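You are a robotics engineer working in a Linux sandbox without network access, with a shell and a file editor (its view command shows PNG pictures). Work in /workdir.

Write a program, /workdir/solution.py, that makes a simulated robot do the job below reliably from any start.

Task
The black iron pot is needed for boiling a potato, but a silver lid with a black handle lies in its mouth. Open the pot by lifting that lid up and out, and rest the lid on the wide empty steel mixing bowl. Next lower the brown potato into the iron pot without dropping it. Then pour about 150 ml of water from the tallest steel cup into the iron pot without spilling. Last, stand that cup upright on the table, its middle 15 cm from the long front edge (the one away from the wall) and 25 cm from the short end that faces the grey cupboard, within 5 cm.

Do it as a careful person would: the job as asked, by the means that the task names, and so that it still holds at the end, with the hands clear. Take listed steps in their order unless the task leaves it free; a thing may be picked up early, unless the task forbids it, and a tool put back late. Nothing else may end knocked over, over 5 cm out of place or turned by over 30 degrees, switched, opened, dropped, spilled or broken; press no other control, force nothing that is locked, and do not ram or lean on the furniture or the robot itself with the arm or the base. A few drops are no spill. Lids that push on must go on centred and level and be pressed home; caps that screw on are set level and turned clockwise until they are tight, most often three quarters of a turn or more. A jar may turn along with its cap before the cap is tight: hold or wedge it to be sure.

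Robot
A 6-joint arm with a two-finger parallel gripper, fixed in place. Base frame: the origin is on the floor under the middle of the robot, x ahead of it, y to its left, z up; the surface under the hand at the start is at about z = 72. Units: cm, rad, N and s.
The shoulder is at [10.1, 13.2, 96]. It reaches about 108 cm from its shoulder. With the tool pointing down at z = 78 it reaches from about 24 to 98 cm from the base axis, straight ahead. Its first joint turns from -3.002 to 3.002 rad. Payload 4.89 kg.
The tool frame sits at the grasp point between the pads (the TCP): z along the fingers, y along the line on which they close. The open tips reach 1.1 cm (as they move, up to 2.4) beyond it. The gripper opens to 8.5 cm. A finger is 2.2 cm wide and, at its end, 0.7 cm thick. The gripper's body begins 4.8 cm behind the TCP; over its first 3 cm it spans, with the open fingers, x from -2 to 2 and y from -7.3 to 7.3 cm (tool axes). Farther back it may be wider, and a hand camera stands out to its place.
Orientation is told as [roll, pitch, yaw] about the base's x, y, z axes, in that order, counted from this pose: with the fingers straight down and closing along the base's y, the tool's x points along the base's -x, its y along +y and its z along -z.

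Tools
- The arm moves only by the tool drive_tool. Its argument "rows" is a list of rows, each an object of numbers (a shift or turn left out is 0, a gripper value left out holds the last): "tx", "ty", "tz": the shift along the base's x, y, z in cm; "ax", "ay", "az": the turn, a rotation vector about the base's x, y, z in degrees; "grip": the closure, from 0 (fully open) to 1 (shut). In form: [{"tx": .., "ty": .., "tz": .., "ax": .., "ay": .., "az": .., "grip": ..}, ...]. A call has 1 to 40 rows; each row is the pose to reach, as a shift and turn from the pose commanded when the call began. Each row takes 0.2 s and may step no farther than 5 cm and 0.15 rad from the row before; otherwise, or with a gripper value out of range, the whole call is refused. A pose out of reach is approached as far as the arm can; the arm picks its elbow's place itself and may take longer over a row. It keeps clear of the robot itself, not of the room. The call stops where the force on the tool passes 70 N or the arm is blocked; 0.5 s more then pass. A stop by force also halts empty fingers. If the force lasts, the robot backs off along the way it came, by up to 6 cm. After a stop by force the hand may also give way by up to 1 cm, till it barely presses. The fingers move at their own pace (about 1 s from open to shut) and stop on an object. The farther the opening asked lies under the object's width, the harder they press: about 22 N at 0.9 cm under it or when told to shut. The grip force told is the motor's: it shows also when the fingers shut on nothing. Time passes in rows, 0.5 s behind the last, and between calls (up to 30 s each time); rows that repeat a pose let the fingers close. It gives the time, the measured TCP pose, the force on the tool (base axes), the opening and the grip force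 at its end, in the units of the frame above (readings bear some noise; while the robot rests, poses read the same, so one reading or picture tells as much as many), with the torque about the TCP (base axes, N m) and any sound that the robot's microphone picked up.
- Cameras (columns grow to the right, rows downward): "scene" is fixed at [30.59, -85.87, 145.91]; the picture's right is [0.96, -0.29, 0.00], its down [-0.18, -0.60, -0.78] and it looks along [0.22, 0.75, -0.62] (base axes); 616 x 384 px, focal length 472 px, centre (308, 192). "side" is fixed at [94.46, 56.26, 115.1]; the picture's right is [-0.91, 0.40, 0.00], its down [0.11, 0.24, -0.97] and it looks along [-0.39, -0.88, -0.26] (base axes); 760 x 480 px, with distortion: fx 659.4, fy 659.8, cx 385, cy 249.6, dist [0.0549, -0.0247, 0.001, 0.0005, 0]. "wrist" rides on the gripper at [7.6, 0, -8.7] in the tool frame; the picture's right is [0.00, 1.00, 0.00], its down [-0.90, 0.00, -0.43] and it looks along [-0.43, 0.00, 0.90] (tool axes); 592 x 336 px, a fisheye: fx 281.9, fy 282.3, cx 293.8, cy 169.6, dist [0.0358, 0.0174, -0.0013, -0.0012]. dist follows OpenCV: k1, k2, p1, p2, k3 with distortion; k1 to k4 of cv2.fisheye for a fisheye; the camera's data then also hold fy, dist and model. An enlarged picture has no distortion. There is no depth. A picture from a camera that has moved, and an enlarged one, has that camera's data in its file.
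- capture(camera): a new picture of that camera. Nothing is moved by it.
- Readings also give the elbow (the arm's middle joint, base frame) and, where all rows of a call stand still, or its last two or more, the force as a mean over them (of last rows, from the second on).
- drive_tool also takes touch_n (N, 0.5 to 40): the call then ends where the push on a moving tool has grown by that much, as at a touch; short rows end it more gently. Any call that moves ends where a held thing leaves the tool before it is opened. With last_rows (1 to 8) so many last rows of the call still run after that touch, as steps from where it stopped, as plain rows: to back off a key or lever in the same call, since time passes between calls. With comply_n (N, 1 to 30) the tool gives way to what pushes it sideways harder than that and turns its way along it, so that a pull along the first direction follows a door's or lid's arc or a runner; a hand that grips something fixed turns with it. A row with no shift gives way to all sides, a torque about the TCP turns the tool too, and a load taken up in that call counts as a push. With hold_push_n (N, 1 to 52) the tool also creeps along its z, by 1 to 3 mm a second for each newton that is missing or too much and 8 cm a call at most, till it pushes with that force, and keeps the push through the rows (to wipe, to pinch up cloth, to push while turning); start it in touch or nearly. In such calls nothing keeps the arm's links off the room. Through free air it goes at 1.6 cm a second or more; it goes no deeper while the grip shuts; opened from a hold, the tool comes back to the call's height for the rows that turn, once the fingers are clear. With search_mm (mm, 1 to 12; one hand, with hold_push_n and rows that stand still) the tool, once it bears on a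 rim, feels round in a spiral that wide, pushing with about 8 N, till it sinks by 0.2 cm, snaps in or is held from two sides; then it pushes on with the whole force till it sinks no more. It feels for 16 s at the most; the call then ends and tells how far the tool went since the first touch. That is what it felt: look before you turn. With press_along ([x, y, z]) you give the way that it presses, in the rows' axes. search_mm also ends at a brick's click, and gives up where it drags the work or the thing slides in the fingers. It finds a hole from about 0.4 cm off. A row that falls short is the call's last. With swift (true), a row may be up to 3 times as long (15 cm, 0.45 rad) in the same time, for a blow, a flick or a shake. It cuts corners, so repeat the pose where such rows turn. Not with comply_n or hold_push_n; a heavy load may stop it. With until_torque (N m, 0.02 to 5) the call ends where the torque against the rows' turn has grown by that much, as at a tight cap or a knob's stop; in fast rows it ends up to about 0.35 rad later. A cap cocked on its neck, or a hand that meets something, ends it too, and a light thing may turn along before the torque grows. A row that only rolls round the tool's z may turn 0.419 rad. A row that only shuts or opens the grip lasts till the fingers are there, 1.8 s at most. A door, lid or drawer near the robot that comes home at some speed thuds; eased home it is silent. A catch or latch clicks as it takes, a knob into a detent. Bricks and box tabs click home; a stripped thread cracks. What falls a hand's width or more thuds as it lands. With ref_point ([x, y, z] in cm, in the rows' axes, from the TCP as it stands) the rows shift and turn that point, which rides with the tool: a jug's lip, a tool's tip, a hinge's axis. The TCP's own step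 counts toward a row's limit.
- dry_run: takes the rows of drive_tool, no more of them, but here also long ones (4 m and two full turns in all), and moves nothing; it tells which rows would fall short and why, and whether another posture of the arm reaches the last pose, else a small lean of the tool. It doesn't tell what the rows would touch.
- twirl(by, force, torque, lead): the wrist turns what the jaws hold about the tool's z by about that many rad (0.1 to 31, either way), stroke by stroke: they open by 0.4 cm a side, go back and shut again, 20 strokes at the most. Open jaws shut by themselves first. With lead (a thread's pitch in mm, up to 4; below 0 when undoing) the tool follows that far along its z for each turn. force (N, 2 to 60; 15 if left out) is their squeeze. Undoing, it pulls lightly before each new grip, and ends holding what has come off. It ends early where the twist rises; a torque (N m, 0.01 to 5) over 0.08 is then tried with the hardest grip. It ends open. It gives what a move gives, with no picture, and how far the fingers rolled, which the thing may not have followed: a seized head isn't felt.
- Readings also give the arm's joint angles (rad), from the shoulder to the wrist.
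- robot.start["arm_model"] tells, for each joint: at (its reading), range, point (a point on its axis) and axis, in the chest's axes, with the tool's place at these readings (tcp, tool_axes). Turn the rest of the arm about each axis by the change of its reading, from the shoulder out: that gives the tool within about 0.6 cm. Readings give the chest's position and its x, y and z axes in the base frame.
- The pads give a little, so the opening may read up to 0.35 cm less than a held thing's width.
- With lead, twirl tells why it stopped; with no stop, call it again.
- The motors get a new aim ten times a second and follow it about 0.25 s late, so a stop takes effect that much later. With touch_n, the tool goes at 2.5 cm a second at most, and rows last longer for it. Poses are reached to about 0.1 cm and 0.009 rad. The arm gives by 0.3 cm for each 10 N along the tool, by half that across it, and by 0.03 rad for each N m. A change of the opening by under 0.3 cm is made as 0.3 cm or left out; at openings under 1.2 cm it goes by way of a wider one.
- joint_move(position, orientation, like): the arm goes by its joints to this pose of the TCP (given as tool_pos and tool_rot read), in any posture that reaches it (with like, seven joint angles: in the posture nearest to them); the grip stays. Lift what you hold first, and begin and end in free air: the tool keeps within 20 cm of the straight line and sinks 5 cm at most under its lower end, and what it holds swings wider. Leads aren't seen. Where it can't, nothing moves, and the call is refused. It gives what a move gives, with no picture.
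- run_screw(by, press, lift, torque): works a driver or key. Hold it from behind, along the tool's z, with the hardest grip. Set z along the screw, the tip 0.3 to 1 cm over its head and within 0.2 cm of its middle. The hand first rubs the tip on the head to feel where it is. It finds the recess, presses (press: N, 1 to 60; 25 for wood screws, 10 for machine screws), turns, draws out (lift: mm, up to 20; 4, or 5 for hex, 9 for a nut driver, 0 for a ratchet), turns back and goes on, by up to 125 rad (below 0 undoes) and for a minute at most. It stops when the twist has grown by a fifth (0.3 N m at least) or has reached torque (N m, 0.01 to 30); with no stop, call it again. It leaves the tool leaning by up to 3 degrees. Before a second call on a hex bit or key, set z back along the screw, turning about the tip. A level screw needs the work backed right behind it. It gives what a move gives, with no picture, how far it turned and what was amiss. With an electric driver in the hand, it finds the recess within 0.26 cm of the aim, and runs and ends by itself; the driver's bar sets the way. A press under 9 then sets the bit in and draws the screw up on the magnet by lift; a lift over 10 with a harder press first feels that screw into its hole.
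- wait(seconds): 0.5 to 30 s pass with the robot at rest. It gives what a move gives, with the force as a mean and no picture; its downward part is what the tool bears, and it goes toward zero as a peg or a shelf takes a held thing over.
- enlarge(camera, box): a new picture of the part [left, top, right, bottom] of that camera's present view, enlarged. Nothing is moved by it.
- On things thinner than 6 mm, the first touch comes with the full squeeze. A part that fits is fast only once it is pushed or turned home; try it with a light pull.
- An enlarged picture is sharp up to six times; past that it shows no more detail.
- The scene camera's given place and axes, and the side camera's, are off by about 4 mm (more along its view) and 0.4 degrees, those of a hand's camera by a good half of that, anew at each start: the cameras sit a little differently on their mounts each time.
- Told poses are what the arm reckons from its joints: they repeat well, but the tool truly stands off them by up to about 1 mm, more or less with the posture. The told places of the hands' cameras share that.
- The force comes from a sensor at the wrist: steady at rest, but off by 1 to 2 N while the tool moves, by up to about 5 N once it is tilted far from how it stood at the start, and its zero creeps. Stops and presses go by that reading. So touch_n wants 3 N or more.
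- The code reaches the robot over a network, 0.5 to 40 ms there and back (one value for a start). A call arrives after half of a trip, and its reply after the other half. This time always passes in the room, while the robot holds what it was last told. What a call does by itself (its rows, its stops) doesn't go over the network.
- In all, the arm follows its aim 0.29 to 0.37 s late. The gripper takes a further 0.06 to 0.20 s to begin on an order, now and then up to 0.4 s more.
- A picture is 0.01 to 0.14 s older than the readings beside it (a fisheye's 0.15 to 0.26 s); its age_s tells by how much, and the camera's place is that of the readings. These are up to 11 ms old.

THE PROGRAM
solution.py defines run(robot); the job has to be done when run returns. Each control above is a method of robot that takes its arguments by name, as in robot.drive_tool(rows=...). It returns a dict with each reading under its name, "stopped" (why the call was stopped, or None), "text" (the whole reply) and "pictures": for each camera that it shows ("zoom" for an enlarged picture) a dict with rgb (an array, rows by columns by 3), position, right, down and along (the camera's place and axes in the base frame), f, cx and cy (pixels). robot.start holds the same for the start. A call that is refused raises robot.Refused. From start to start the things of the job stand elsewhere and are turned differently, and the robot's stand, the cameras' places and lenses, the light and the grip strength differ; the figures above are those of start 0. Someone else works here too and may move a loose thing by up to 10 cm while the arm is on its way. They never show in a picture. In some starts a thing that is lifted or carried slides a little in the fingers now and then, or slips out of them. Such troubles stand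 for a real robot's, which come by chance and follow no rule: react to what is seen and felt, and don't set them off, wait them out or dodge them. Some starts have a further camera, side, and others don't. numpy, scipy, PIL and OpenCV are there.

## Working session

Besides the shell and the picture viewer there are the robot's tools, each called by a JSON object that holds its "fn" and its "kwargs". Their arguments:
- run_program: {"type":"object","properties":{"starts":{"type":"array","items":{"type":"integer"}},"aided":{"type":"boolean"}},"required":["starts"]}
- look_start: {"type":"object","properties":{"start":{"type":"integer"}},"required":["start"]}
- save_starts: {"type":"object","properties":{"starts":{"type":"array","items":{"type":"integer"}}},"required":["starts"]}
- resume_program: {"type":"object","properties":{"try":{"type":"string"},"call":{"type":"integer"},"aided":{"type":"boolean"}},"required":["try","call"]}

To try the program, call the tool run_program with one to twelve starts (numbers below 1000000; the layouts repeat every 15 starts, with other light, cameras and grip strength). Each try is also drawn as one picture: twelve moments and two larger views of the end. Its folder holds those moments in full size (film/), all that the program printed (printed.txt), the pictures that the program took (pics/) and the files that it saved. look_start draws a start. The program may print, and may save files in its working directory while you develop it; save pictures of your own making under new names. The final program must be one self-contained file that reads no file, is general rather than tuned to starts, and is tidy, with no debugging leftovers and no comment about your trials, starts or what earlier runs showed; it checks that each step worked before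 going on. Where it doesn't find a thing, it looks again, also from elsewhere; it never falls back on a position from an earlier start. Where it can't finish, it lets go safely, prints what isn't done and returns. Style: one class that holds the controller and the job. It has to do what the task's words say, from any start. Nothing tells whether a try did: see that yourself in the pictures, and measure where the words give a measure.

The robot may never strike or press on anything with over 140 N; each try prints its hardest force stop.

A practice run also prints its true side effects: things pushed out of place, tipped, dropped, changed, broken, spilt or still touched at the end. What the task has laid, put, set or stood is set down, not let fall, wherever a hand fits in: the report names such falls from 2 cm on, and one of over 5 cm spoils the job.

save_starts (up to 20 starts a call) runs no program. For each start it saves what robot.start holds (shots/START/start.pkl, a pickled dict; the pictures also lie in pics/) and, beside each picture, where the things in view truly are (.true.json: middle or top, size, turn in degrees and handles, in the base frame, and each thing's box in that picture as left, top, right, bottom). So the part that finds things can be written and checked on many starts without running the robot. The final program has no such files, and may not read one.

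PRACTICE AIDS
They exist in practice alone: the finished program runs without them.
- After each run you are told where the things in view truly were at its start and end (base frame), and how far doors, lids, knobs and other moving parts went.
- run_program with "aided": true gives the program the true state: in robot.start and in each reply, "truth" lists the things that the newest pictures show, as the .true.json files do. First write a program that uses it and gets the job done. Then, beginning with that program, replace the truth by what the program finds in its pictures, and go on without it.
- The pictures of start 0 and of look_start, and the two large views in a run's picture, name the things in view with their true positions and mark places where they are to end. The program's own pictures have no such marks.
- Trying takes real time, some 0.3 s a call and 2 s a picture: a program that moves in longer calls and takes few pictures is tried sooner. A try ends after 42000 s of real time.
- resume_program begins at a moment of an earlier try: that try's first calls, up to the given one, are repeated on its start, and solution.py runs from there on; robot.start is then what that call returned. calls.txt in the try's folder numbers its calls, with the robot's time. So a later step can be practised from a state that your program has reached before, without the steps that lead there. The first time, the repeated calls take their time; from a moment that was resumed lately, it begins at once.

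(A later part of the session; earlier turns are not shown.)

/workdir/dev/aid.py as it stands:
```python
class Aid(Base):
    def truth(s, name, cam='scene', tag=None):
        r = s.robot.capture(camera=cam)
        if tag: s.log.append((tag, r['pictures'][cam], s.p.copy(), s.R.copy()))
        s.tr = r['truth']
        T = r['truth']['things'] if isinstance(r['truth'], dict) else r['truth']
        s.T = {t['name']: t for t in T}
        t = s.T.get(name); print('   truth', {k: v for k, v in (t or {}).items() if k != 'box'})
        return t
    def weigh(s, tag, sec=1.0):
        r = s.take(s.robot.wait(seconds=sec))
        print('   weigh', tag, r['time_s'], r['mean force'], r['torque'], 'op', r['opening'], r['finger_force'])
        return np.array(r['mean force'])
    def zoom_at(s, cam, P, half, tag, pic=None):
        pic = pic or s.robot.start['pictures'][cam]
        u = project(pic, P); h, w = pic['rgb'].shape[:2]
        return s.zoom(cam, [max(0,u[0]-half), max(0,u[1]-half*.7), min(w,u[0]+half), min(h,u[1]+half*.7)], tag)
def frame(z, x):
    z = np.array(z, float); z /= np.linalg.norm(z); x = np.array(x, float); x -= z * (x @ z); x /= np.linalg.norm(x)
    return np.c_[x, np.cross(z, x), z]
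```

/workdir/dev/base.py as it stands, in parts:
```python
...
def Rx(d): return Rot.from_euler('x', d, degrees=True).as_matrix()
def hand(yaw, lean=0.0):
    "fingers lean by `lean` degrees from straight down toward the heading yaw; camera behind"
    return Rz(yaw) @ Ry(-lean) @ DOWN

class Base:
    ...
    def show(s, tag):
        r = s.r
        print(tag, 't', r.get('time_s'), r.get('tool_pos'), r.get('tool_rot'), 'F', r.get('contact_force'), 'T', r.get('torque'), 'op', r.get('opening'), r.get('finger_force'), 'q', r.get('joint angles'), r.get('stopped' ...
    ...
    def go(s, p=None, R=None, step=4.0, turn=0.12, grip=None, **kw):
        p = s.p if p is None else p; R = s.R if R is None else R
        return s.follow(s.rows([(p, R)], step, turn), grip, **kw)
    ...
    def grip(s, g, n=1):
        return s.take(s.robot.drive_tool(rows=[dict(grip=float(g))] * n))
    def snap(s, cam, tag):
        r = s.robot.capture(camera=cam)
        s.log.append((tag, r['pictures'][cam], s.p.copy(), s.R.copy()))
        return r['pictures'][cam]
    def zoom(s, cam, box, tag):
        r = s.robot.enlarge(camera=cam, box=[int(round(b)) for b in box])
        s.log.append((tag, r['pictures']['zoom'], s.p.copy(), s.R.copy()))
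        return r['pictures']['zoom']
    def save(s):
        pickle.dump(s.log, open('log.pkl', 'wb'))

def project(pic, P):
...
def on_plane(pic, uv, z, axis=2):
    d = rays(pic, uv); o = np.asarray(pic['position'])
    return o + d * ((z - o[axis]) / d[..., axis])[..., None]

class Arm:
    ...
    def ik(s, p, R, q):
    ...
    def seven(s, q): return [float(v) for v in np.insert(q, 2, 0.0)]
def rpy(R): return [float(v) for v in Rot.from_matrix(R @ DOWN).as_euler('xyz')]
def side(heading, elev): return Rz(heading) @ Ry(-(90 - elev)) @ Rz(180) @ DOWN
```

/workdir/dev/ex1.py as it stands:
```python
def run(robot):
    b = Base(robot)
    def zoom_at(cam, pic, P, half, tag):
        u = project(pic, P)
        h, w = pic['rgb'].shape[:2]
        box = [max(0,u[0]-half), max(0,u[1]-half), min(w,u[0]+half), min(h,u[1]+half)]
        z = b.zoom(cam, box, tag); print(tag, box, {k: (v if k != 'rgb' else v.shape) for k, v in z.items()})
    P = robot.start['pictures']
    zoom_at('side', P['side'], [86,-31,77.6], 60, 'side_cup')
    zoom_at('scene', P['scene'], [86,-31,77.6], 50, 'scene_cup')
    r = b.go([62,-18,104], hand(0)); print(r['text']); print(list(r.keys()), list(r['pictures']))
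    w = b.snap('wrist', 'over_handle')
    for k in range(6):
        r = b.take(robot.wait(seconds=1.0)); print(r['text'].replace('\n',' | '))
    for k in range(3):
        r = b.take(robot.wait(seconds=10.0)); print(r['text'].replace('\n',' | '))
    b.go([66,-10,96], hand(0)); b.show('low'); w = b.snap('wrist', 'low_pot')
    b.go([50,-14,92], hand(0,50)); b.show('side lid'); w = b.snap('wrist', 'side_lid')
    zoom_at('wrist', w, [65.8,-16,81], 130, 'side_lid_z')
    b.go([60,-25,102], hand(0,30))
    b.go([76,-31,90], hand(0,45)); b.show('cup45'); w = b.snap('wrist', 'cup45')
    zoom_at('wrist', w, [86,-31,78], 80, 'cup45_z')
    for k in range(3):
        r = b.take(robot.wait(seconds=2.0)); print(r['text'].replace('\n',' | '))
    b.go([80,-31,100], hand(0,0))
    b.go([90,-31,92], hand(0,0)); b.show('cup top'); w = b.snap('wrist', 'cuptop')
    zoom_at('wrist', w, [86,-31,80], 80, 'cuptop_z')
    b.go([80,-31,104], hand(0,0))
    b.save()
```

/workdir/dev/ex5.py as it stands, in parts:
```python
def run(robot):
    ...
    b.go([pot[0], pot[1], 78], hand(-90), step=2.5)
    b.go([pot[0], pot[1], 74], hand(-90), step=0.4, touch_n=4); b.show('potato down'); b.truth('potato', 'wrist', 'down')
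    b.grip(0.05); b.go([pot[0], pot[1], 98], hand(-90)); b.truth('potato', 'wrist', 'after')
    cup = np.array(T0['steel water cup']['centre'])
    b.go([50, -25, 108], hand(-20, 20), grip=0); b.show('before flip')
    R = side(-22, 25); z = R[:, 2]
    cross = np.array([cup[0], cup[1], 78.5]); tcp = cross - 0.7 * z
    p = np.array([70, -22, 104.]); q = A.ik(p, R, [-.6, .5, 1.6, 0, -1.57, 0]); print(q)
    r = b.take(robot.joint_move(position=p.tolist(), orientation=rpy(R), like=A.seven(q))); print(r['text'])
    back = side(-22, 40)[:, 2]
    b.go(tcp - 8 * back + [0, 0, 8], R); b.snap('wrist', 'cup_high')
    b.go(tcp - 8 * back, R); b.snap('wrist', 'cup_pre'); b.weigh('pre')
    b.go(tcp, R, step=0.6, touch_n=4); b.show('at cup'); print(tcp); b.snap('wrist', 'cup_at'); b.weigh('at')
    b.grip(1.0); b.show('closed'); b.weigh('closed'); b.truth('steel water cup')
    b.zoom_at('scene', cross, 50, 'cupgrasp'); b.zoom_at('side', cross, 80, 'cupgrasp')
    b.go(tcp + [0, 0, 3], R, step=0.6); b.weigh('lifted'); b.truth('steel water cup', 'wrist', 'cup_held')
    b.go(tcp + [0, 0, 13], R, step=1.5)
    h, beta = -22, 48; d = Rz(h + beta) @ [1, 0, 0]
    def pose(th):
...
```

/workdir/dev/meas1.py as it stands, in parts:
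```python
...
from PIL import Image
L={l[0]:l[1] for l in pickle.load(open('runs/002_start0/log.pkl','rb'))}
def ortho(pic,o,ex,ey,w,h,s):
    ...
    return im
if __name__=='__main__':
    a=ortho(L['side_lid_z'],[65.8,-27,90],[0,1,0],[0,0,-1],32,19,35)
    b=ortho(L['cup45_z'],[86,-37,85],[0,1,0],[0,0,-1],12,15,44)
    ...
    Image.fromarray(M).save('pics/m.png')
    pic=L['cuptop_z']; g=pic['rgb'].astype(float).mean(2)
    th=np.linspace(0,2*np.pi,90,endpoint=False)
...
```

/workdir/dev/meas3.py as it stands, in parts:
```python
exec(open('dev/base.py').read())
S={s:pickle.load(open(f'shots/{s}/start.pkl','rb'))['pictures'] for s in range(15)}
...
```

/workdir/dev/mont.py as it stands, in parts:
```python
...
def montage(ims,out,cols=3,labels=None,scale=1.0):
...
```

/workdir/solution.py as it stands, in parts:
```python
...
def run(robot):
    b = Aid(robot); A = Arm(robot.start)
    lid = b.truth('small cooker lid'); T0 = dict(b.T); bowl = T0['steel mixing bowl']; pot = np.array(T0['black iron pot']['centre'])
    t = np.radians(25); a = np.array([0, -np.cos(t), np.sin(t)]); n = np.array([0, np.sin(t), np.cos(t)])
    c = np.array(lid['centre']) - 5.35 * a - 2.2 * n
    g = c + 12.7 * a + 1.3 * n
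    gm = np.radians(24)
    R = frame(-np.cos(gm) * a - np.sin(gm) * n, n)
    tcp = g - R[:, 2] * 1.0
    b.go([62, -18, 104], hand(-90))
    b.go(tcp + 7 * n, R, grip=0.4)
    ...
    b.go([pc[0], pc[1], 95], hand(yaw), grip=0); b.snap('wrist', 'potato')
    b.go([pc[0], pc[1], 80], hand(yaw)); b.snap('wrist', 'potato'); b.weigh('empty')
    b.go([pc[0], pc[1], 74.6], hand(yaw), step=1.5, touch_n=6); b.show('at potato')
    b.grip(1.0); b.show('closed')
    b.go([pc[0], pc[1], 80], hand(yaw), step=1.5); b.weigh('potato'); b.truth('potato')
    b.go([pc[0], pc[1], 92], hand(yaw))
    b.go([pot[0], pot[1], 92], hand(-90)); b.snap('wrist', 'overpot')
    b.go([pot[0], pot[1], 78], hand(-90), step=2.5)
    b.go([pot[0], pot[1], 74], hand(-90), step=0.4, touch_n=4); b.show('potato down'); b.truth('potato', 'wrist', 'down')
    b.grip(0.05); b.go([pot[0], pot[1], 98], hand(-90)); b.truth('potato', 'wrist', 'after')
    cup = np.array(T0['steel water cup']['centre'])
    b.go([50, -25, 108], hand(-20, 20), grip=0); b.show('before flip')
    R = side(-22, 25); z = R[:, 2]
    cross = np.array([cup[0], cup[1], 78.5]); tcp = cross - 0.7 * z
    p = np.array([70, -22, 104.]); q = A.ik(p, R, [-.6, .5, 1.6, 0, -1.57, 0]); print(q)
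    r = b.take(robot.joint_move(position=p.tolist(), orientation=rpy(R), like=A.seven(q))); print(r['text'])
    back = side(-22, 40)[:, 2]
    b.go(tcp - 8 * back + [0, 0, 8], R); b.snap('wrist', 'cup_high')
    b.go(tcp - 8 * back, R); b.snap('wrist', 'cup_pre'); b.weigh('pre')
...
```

View /workdir/pics/m.png

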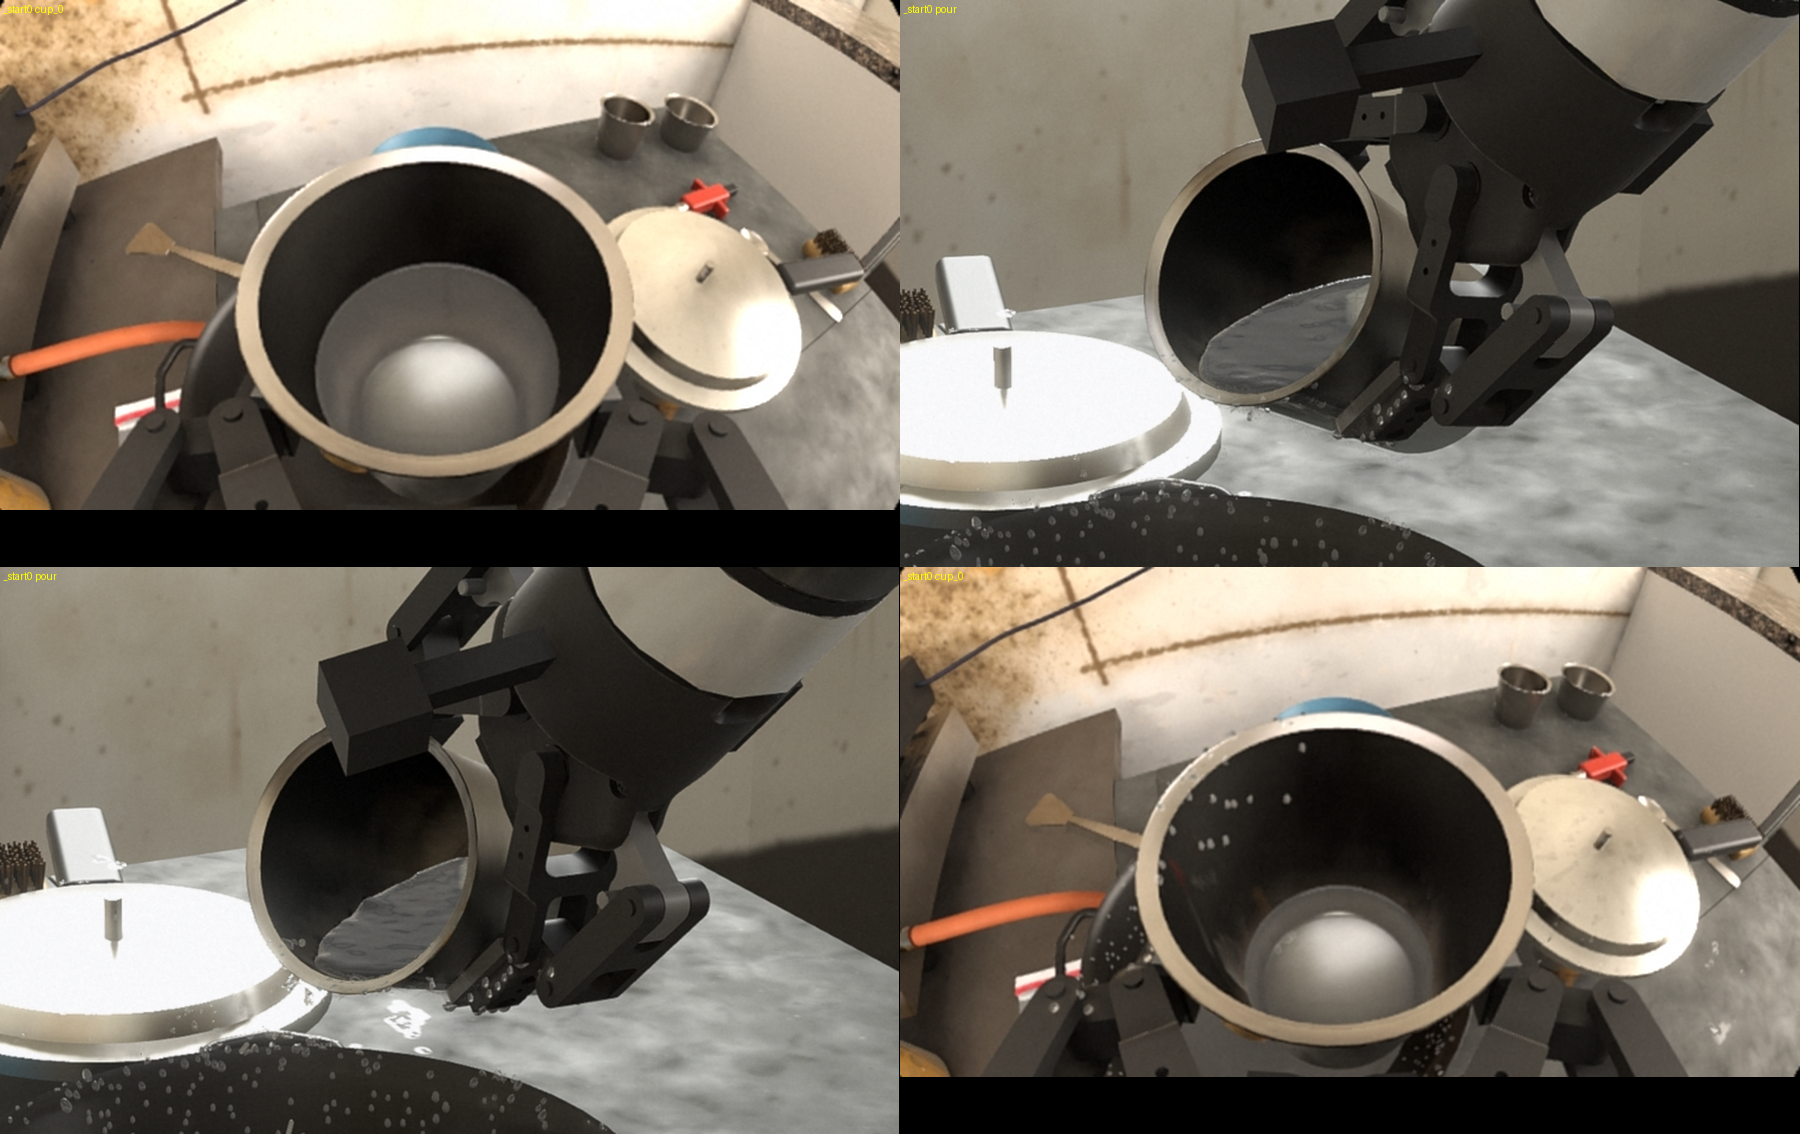

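View /workdir/runs/006_start0/film.png

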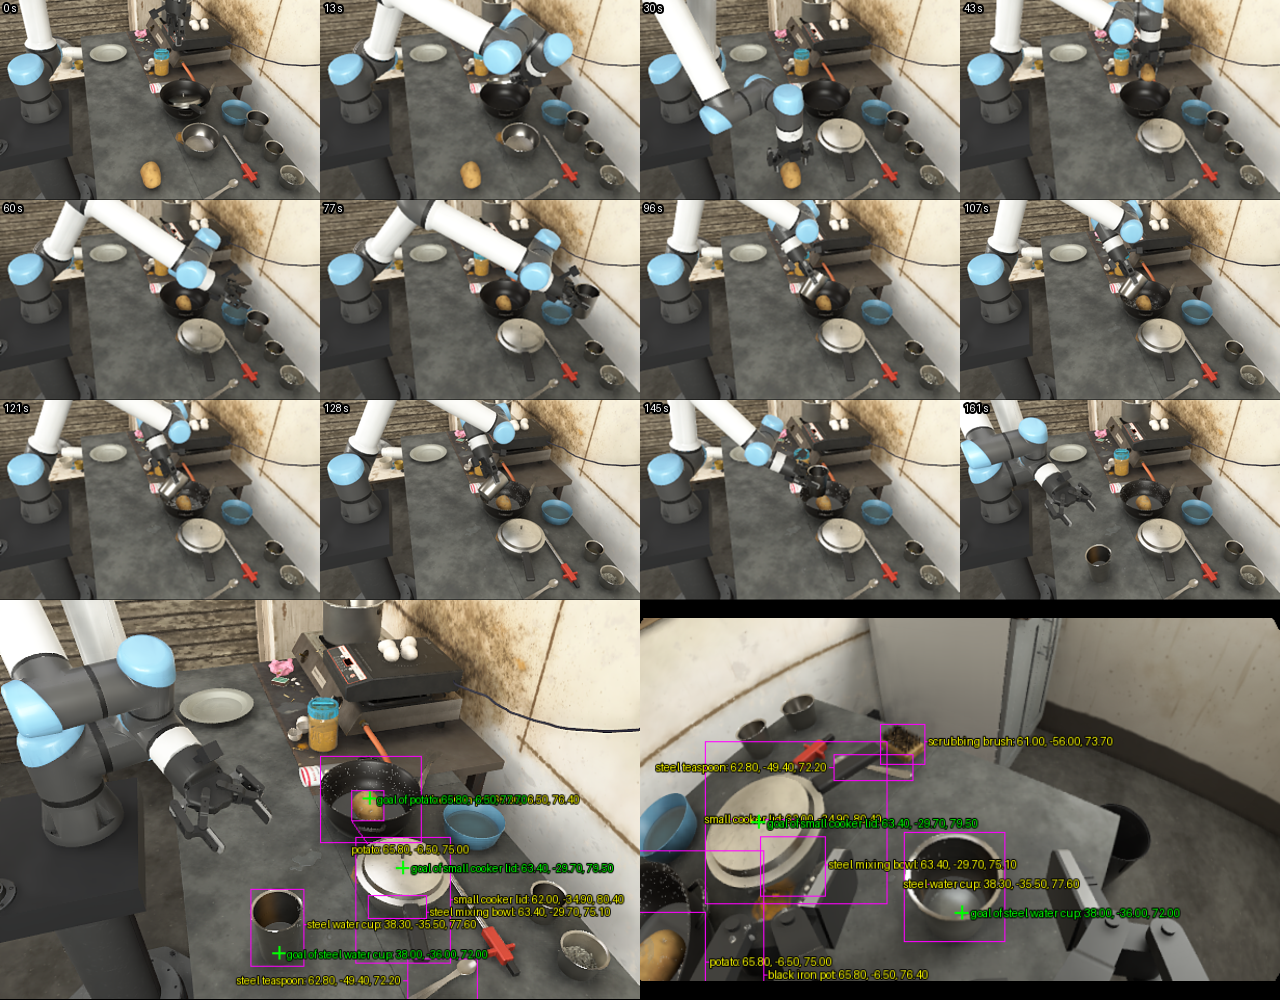

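```bash
cd /workdir; ls -l --time-style=full-iso runs/ dev/ex5.py | cut -c30-; cat > dev/geo.py <<'E'
exec(open('dev/base.py').read())
from scipy.optimize import least_squares
from PIL import Image
np.set_printoptions(precision=3,suppress=True,linewidth=160)
def adj(pic,c):
    M=np.c_[pic['right'],pic['down'],pic['along']];M2=M@Rot.from_rotvec(c[3:]).as_matrix()
    return dict(pic,position=pic['position']+M@c[:3],right=M2[:,0],down=M2[:,1],along=M2[:,2])
def circle(c,r,n=120):
    t=np.linspace(0,2*np.pi,n,endpoint=False);d=np.c_[np.cos(t),np.sin(t),0*t]
    return np.array(c)+r*d,d
def edges(pic,P,N,sign,w):
    g=cv2.GaussianBlur(pic['rgb'].astype(np.float32).mean(2),(0,0),.7)
    u=project(pic,P);n=project(pic,P+.01*N)-u;s=np.linalg.norm(n,axis=1)/.01;n/=np.linalg.norm(n,axis=1)[:,None]
    k=np.linspace(-1,1,41);uv=(u[:,None]+n[:,None]*(k[None]*np.maximum(w*s,1.5)[:,None])[...,None]).astype(np.float32)
    I=cv2.remap(g,uv[...,0],uv[...,1],cv2.INTER_CUBIC);d=np.gradient(I,axis=1);d=sign*d if sign else abs(d)
    j=d.argmax(1);ok=(j>0)&(j<40)&(I.max(1)-I.min(1)>20)
    return uv[np.arange(len(P)),j][ok]
if __name__=='__main__':
    L={l[0]:l[1] for l in pickle.load(open('runs/002_start0/log.pkl','rb'))}
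    M={l[0]:l[1] for l in pickle.load(open('runs/006_start0/log.pkl','rb'))}
    N={l[0]:l[1] for l in pickle.load(open('runs/003_start0/log.pkl','rb'))}
    views=[(L['cuptop_z'],'cup'),(L['cup45_z'],'cup'),(M['cup_high'],'cup'),(M['cup_pre'],'cup'),(M['cup_at'],'cup'),(L['over_handle'],'bowl'),(L['low_pot'],'bowl'),(L['side_lid_z'],'bowl'),(N['above'],'bowl')]
    x=np.r_[-0.0,0,0,0,0,0,4.3,3.85,82.9,7.3,6.75,77.9];x[0]=.35
    C={'cup':([86,-31],83.2,6),'bowl':([63.4,-29.7],78.2,9)}
    for w in (.3,.2,.15,.12):
        obs=[]
        for pic,o in views:
            c,z,i=C[o];p=adj(pic,x[:6])
            obs.append((pic,o,0,edges(p,*circle([*c,z],x[i]),-1 if o=='bowl' else 0,w)))
            obs.append((pic,o,1,edges(p,*circle([*c,x[i+2]],x[i+1]),1,w)))
        def res(x):
            r=[]
            for pic,o,k,uv in obs:
                c,z,i=C[o];q=on_plane(adj(pic,x[:6]),uv,x[i+2] if k else z)
                r.append(np.linalg.norm(q[:,:2]-c,axis=1)-x[i+k])
            return np.concatenate(r)
        s=least_squares(res,x,loss='cauchy',f_scale=.03);x=s.x;print(x,np.degrees(x[3:6]),np.median(abs(s.fun)))
    np.save('dev/cal0.npy',x[:6])
    # cup outer profile and water / bottom circles
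    def fit(pic,c,r,z,sign,w=.3):
        p=adj(pic,x[:6]);v=np.array([r,z])
        for it in range(3):
            uv=edges(p,*circle([*c,v[1]],v[0]),sign,w)
            s=least_squares(lambda v:np.linalg.norm(on_plane(p,uv,v[1])[:,:2]-c,axis=1)-v[0],v,loss='cauchy',f_scale=.03);v=s.x;w*=.7
        return v,len(uv),np.median(abs(s.fun))
    for pic in (L['cuptop_z'],M['cup_at'],M['cup_high']):
        print('water',fit(pic,[86,-31],3.55,78.6,-1))
        print('bottom',fit(pic,[86,-31],3.1,72.3,-1))
    ims=[]
    for pic in (L['cuptop_z'],L['cup45_z'],M['cup_at']):
        p=adj(pic,x[:6]);im=cv2.resize((255*(pic['rgb']/255.)**.6).astype(np.uint8),None,fx=1.5,fy=1.5)
        for r,z in ((4.3,83.2),(x[7],x[8]),(3.55,78.6),(3.2,72.2)):
            for u in project(p,circle([86,-31,z],r,60)[0]): cv2.circle(im,tuple(((u+.5)*1.5-.5).round().astype(int)),1,(255,0,0),-1)
        ims.append(im)
    import sys;sys.path.insert(0,'dev');from mont import montage;montage(ims[:2],'pics/m.png',3)
E
python3 dev/geo.py
```

```text
1 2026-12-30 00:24:06.924339313 +0000 dev/ex5.py



 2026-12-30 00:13:40.384309360 +0000 002_start0
 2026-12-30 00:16:47.388318300 +0000 003_start0
 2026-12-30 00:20:13.704328163 +0000 004_start0
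 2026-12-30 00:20:16.104328278 +0000 004_start1
 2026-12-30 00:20:13.496328153 +0000 004_start3
 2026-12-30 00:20:17.252328333 +0000 004_start4
 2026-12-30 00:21:59.532333222 +0000 005_start0
 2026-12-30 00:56:37.372432556 +0000 006_start0
[ 0.292 -0.112 -0.386 -0.002  0.003 -0.004  4.248  3.841 82.909  7.219  6.768 77.901] [-0.127  0.163 -0.202] 0.07018719535520379
[ 0.456 -0.106 -0.436 -0.001 -0.001 -0.007  4.173  3.787 82.892  7.218  6.776 77.815] [-0.062 -0.064 -0.395] 0.05217612973167496
[ 0.481 -0.079 -0.49  -0.    -0.002 -0.007  4.175  3.793 82.895  7.237  6.783 77.802] [-0.007 -0.096 -0.421] 0.04438376386039078
[ 0.468 -0.111 -0.5   -0.002 -0.001 -0.008  4.176  3.792 82.895  7.21   6.781 77.917] [-0.109 -0.044 -0.479] 0.03924994058199793
water (array([ 3.59 , 78.659]), 120, np.float64(0.0364059749397605))
bottom (array([ 3.31 , 72.688]), 50, np.float64(0.027335104640857866))
water (array([ 3.545, 78.503]), 51, np.float64(0.057514403691028004))
bottom (array([ 3.077, 73.407]), 30, np.float64(0.02098584291809269))
water (array([ 3.256, 78.875]), 60, np.float64(0.06631291270078088))
bottom (array([ 3.004, 76.198]), 8, np.float64(0.09109396110540868))
```

View /workdir/pics/m.png

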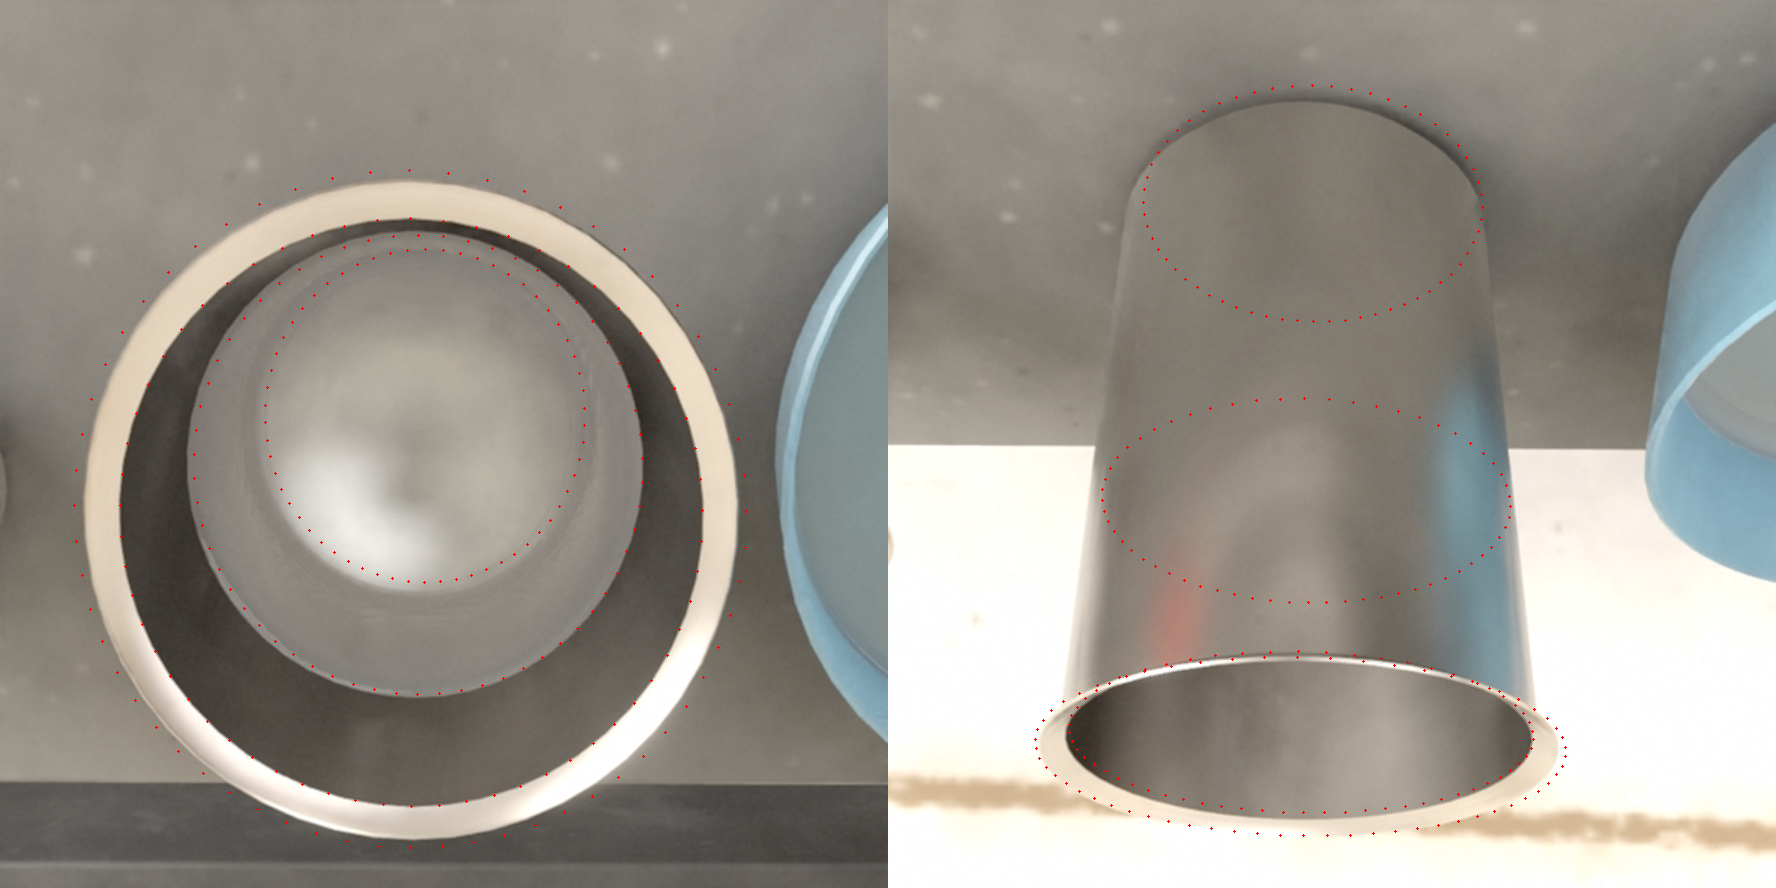

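```bash
cd /workdir; cat > dev/ex6.py <<'E'
KEY = {'small cooker lid': 'lid', 'steel mixing bowl': 'bowl', 'potato': 'potato', 'black iron pot': 'pot', 'steel water cup': 'cup'}
class Col(Aid):
    K = None
    def look(s, tag, cam='wrist'):
        if s.K is None: s.K = {}
        r = s.robot.capture(camera=cam)
        for t in r['truth']:
            k = KEY.get(t['name'])
            if k:
                if k in s.K and (np.linalg.norm(np.subtract(t['centre'], s.K[k]['centre'])) > 0.25 or abs(t['tilt'] - s.K[k]['tilt']) > 1):
                    print('  ', tag, s.r['time_s'], k, t['centre'], t['yaw'], t['tilt'], 'tcp', s.p, 'op', s.r['opening'])
                s.K[k] = t
        s.log.append((tag, r['pictures'][cam], s.p.copy(), s.R.copy(), dict(s.K), r['truth'], s.r['opening']))
    def at(s, k): return np.array(s.K[k]['centre'])
    def take(s, r, tag=''):
        if r.get('stopped') and 'as much as was asked' not in r['stopped'] or 'sound' in r.get('text', ''): print('!!', r['text'].replace('\n', ' | '))
        return Base.take(s, r)
def run(robot):
    b = Col(robot); A = Arm(robot.start)
    try: job(b, A, robot)
    finally: b.save()
def job(b, A, robot):
    b.look('scene0', 'scene')
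    b.go([b.p[0], b.p[1], 114]); b.go([44, -32, 116], hand(0, -18)); b.look('V1')
    b.go([72, -24, 112], hand(0, 0)); b.look('V2')
    b.go([64, -38, 110], hand(-90, -8)); b.look('V3')
    b.go([62, -8, 110], hand(-90, -8)); b.look('V4')
    def lidpose():
        L = b.K['lid']; t = np.radians(L['tilt']); y = np.radians(L['yaw'])
        a = np.array([np.cos(y) * np.cos(t), np.sin(y) * np.cos(t), np.sin(t)]); n = np.array([-np.cos(y) * np.sin(t), -np.sin(y) * np.sin(t), np.cos(t)])
        return b.at('lid') - 5.35 * a - 2.2 * n, a, n
    def grasp():
        c, a, n = lidpose(); gm = np.radians(24)
        R = frame(-np.cos(gm) * a - np.sin(gm) * n, n)
        return c + 12.7 * a + 1.3 * n - R[:, 2] * 1.0, R, n
    c, a, n = lidpose()
    b.go(c + [-4, -5, 20], hand(0, 10)); b.look('L0')
    b.go(c + [0, -14, 22], hand(-90, -10)); b.look('L1')
    for k in range(2):
        tcp, R, n = grasp(); b.go(tcp + 6 * n, R, grip=0.3); b.look('L2')
        if np.linalg.norm(grasp()[0] - tcp) < .3: break
    b.go(tcp, R, step=1.5, touch_n=5); b.look('L3')
    b.grip(1.0); b.show('closed'); c, a, n = lidpose()
    b.go(tcp + [0, 0, 13], R, step=1.5); b.look('L4')
    Q = Rx(26); R2 = Q @ R; off = Q @ (c - tcp)
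    b.go(tcp + [0, 0, 11], R2, turn=0.06); b.look('L5')
    tgt = lambda: np.r_[b.at('bowl')[:2], 78.2] - off
    b.go(tgt() + [-17, 0, 14], R2, step=2.5); b.look('L6'); b.look('scene1', 'scene')
    b.go(tgt() + [0, 0, 8], R2, step=2.5); b.look('L7'); b.look('scene2', 'scene')
    b.go(tgt() + [0, 0, 2], R2, step=2)
    b.go(tgt() + [0, 0, -0.5], R2, step=0.4, touch_n=4); b.show('down'); b.look('L8')
    b.grip(0.3); b.go(b.p + [0, 0, 12], step=2); b.look('L9')
    b.go([50, -22, 112], hand(0, -15), grip=0); b.look('P0')
    for h, tag in ((94, 'P1'), (81, 'P2')):
        for k in range(2):
            pc = b.at('potato'); yaw = (b.K['potato']['yaw'] + 130) % 180 - 130
            b.go([pc[0], pc[1], h], hand(yaw), grip=0); b.look(tag)
            if np.linalg.norm(b.at('potato') - pc) < .3: break
    b.go([pc[0], pc[1], 74.6], hand(yaw), step=1.5, touch_n=6); b.look('P3')
    b.grip(1.0); b.show('closed')
    b.go([pc[0], pc[1], 90], hand(yaw), step=2); b.look('P4')
    b.go([*b.at('pot')[:2], 92], hand(-90)); b.look('P5'); pot = b.at('pot')
    b.go([pot[0], pot[1], 78], hand(-90), step=2.5)
    b.go([pot[0], pot[1], 74], hand(-90), step=0.4, touch_n=4); b.show('potato down')
    b.grip(0.05); b.go([pot[0], pot[1], 100], hand(-90)); b.look('P6')
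    b.go([50, -25, 108], hand(-20, 20), grip=0)
    R = side(-22, 25); z = R[:, 2]
    p = np.array([70, -22, 104.]); q = A.ik(p, R, [-.6, .5, 1.6, 0, -1.57, 0])
    r = b.take(robot.joint_move(position=p.tolist(), orientation=rpy(R), like=A.seven(q)))
    b.go([66, -22, 100], side(-22, 40)); b.look('C0')
    back = side(-22, 40)[:, 2]
    tcp = lambda: np.r_[b.at('cup')[:2], 78.5] - 0.7 * z
    b.go(tcp() + [0, 0, 11] - 3 * back, side(-22, 35)); b.look('C1')
    u = project(b.log[-1][1], b.at('cup') + [0, 0, 4]); b.zoom('wrist', [u[0] - 85, max(0, u[1] - 85), u[0] + 85, min(336, u[1] + 85)], 'C1z')
    b.go(tcp() + [0, 0, 10] - 8 * back, R)
    for k in range(2):
        t = tcp(); b.go(t - 8 * back, R); b.look('C2')
        if np.linalg.norm(tcp() - t) < .3: break
    b.go(t, R, step=0.6, touch_n=4); b.show('at cup'); b.look('C3')
    b.grip(1.0); b.show('closed'); b.look('C4')
    b.go(t + [0, 0, 13], R, step=1.5); b.look('C5')
    b.go([pot[0] - 12, pot[1], 93], side(-10, 25), step=2.0, turn=0.05); b.look('C6')
    table = [t for t in b.log[0][5] if t['name'] == 'cooking table'][0]['top']
    Rg = side(-65, 25); goal = np.array([table[0] - 35.2 + 14, table[1] - 73.9 + 25, 78.5]) - 0.7 * Rg[:, 2]
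    b.go(goal + [0, 0, 13], Rg, step=2.0, turn=0.05); b.look('C7'); b.go(goal + [0, 0, 2], Rg, step=2.0)
    b.go(goal - [0, 0, 1], Rg, step=0.3, touch_n=4); b.show('set')
    b.grip(0); b.go(b.p - 8 * side(-65, 40)[:, 2], step=1.5); b.go(b.p + [0, 0, 12]); b.look('C8'); b.look('scene3', 'scene')
E
cat dev/base.py dev/aid.py dev/ex6.py > solution.py
```

```text
(no output)
```

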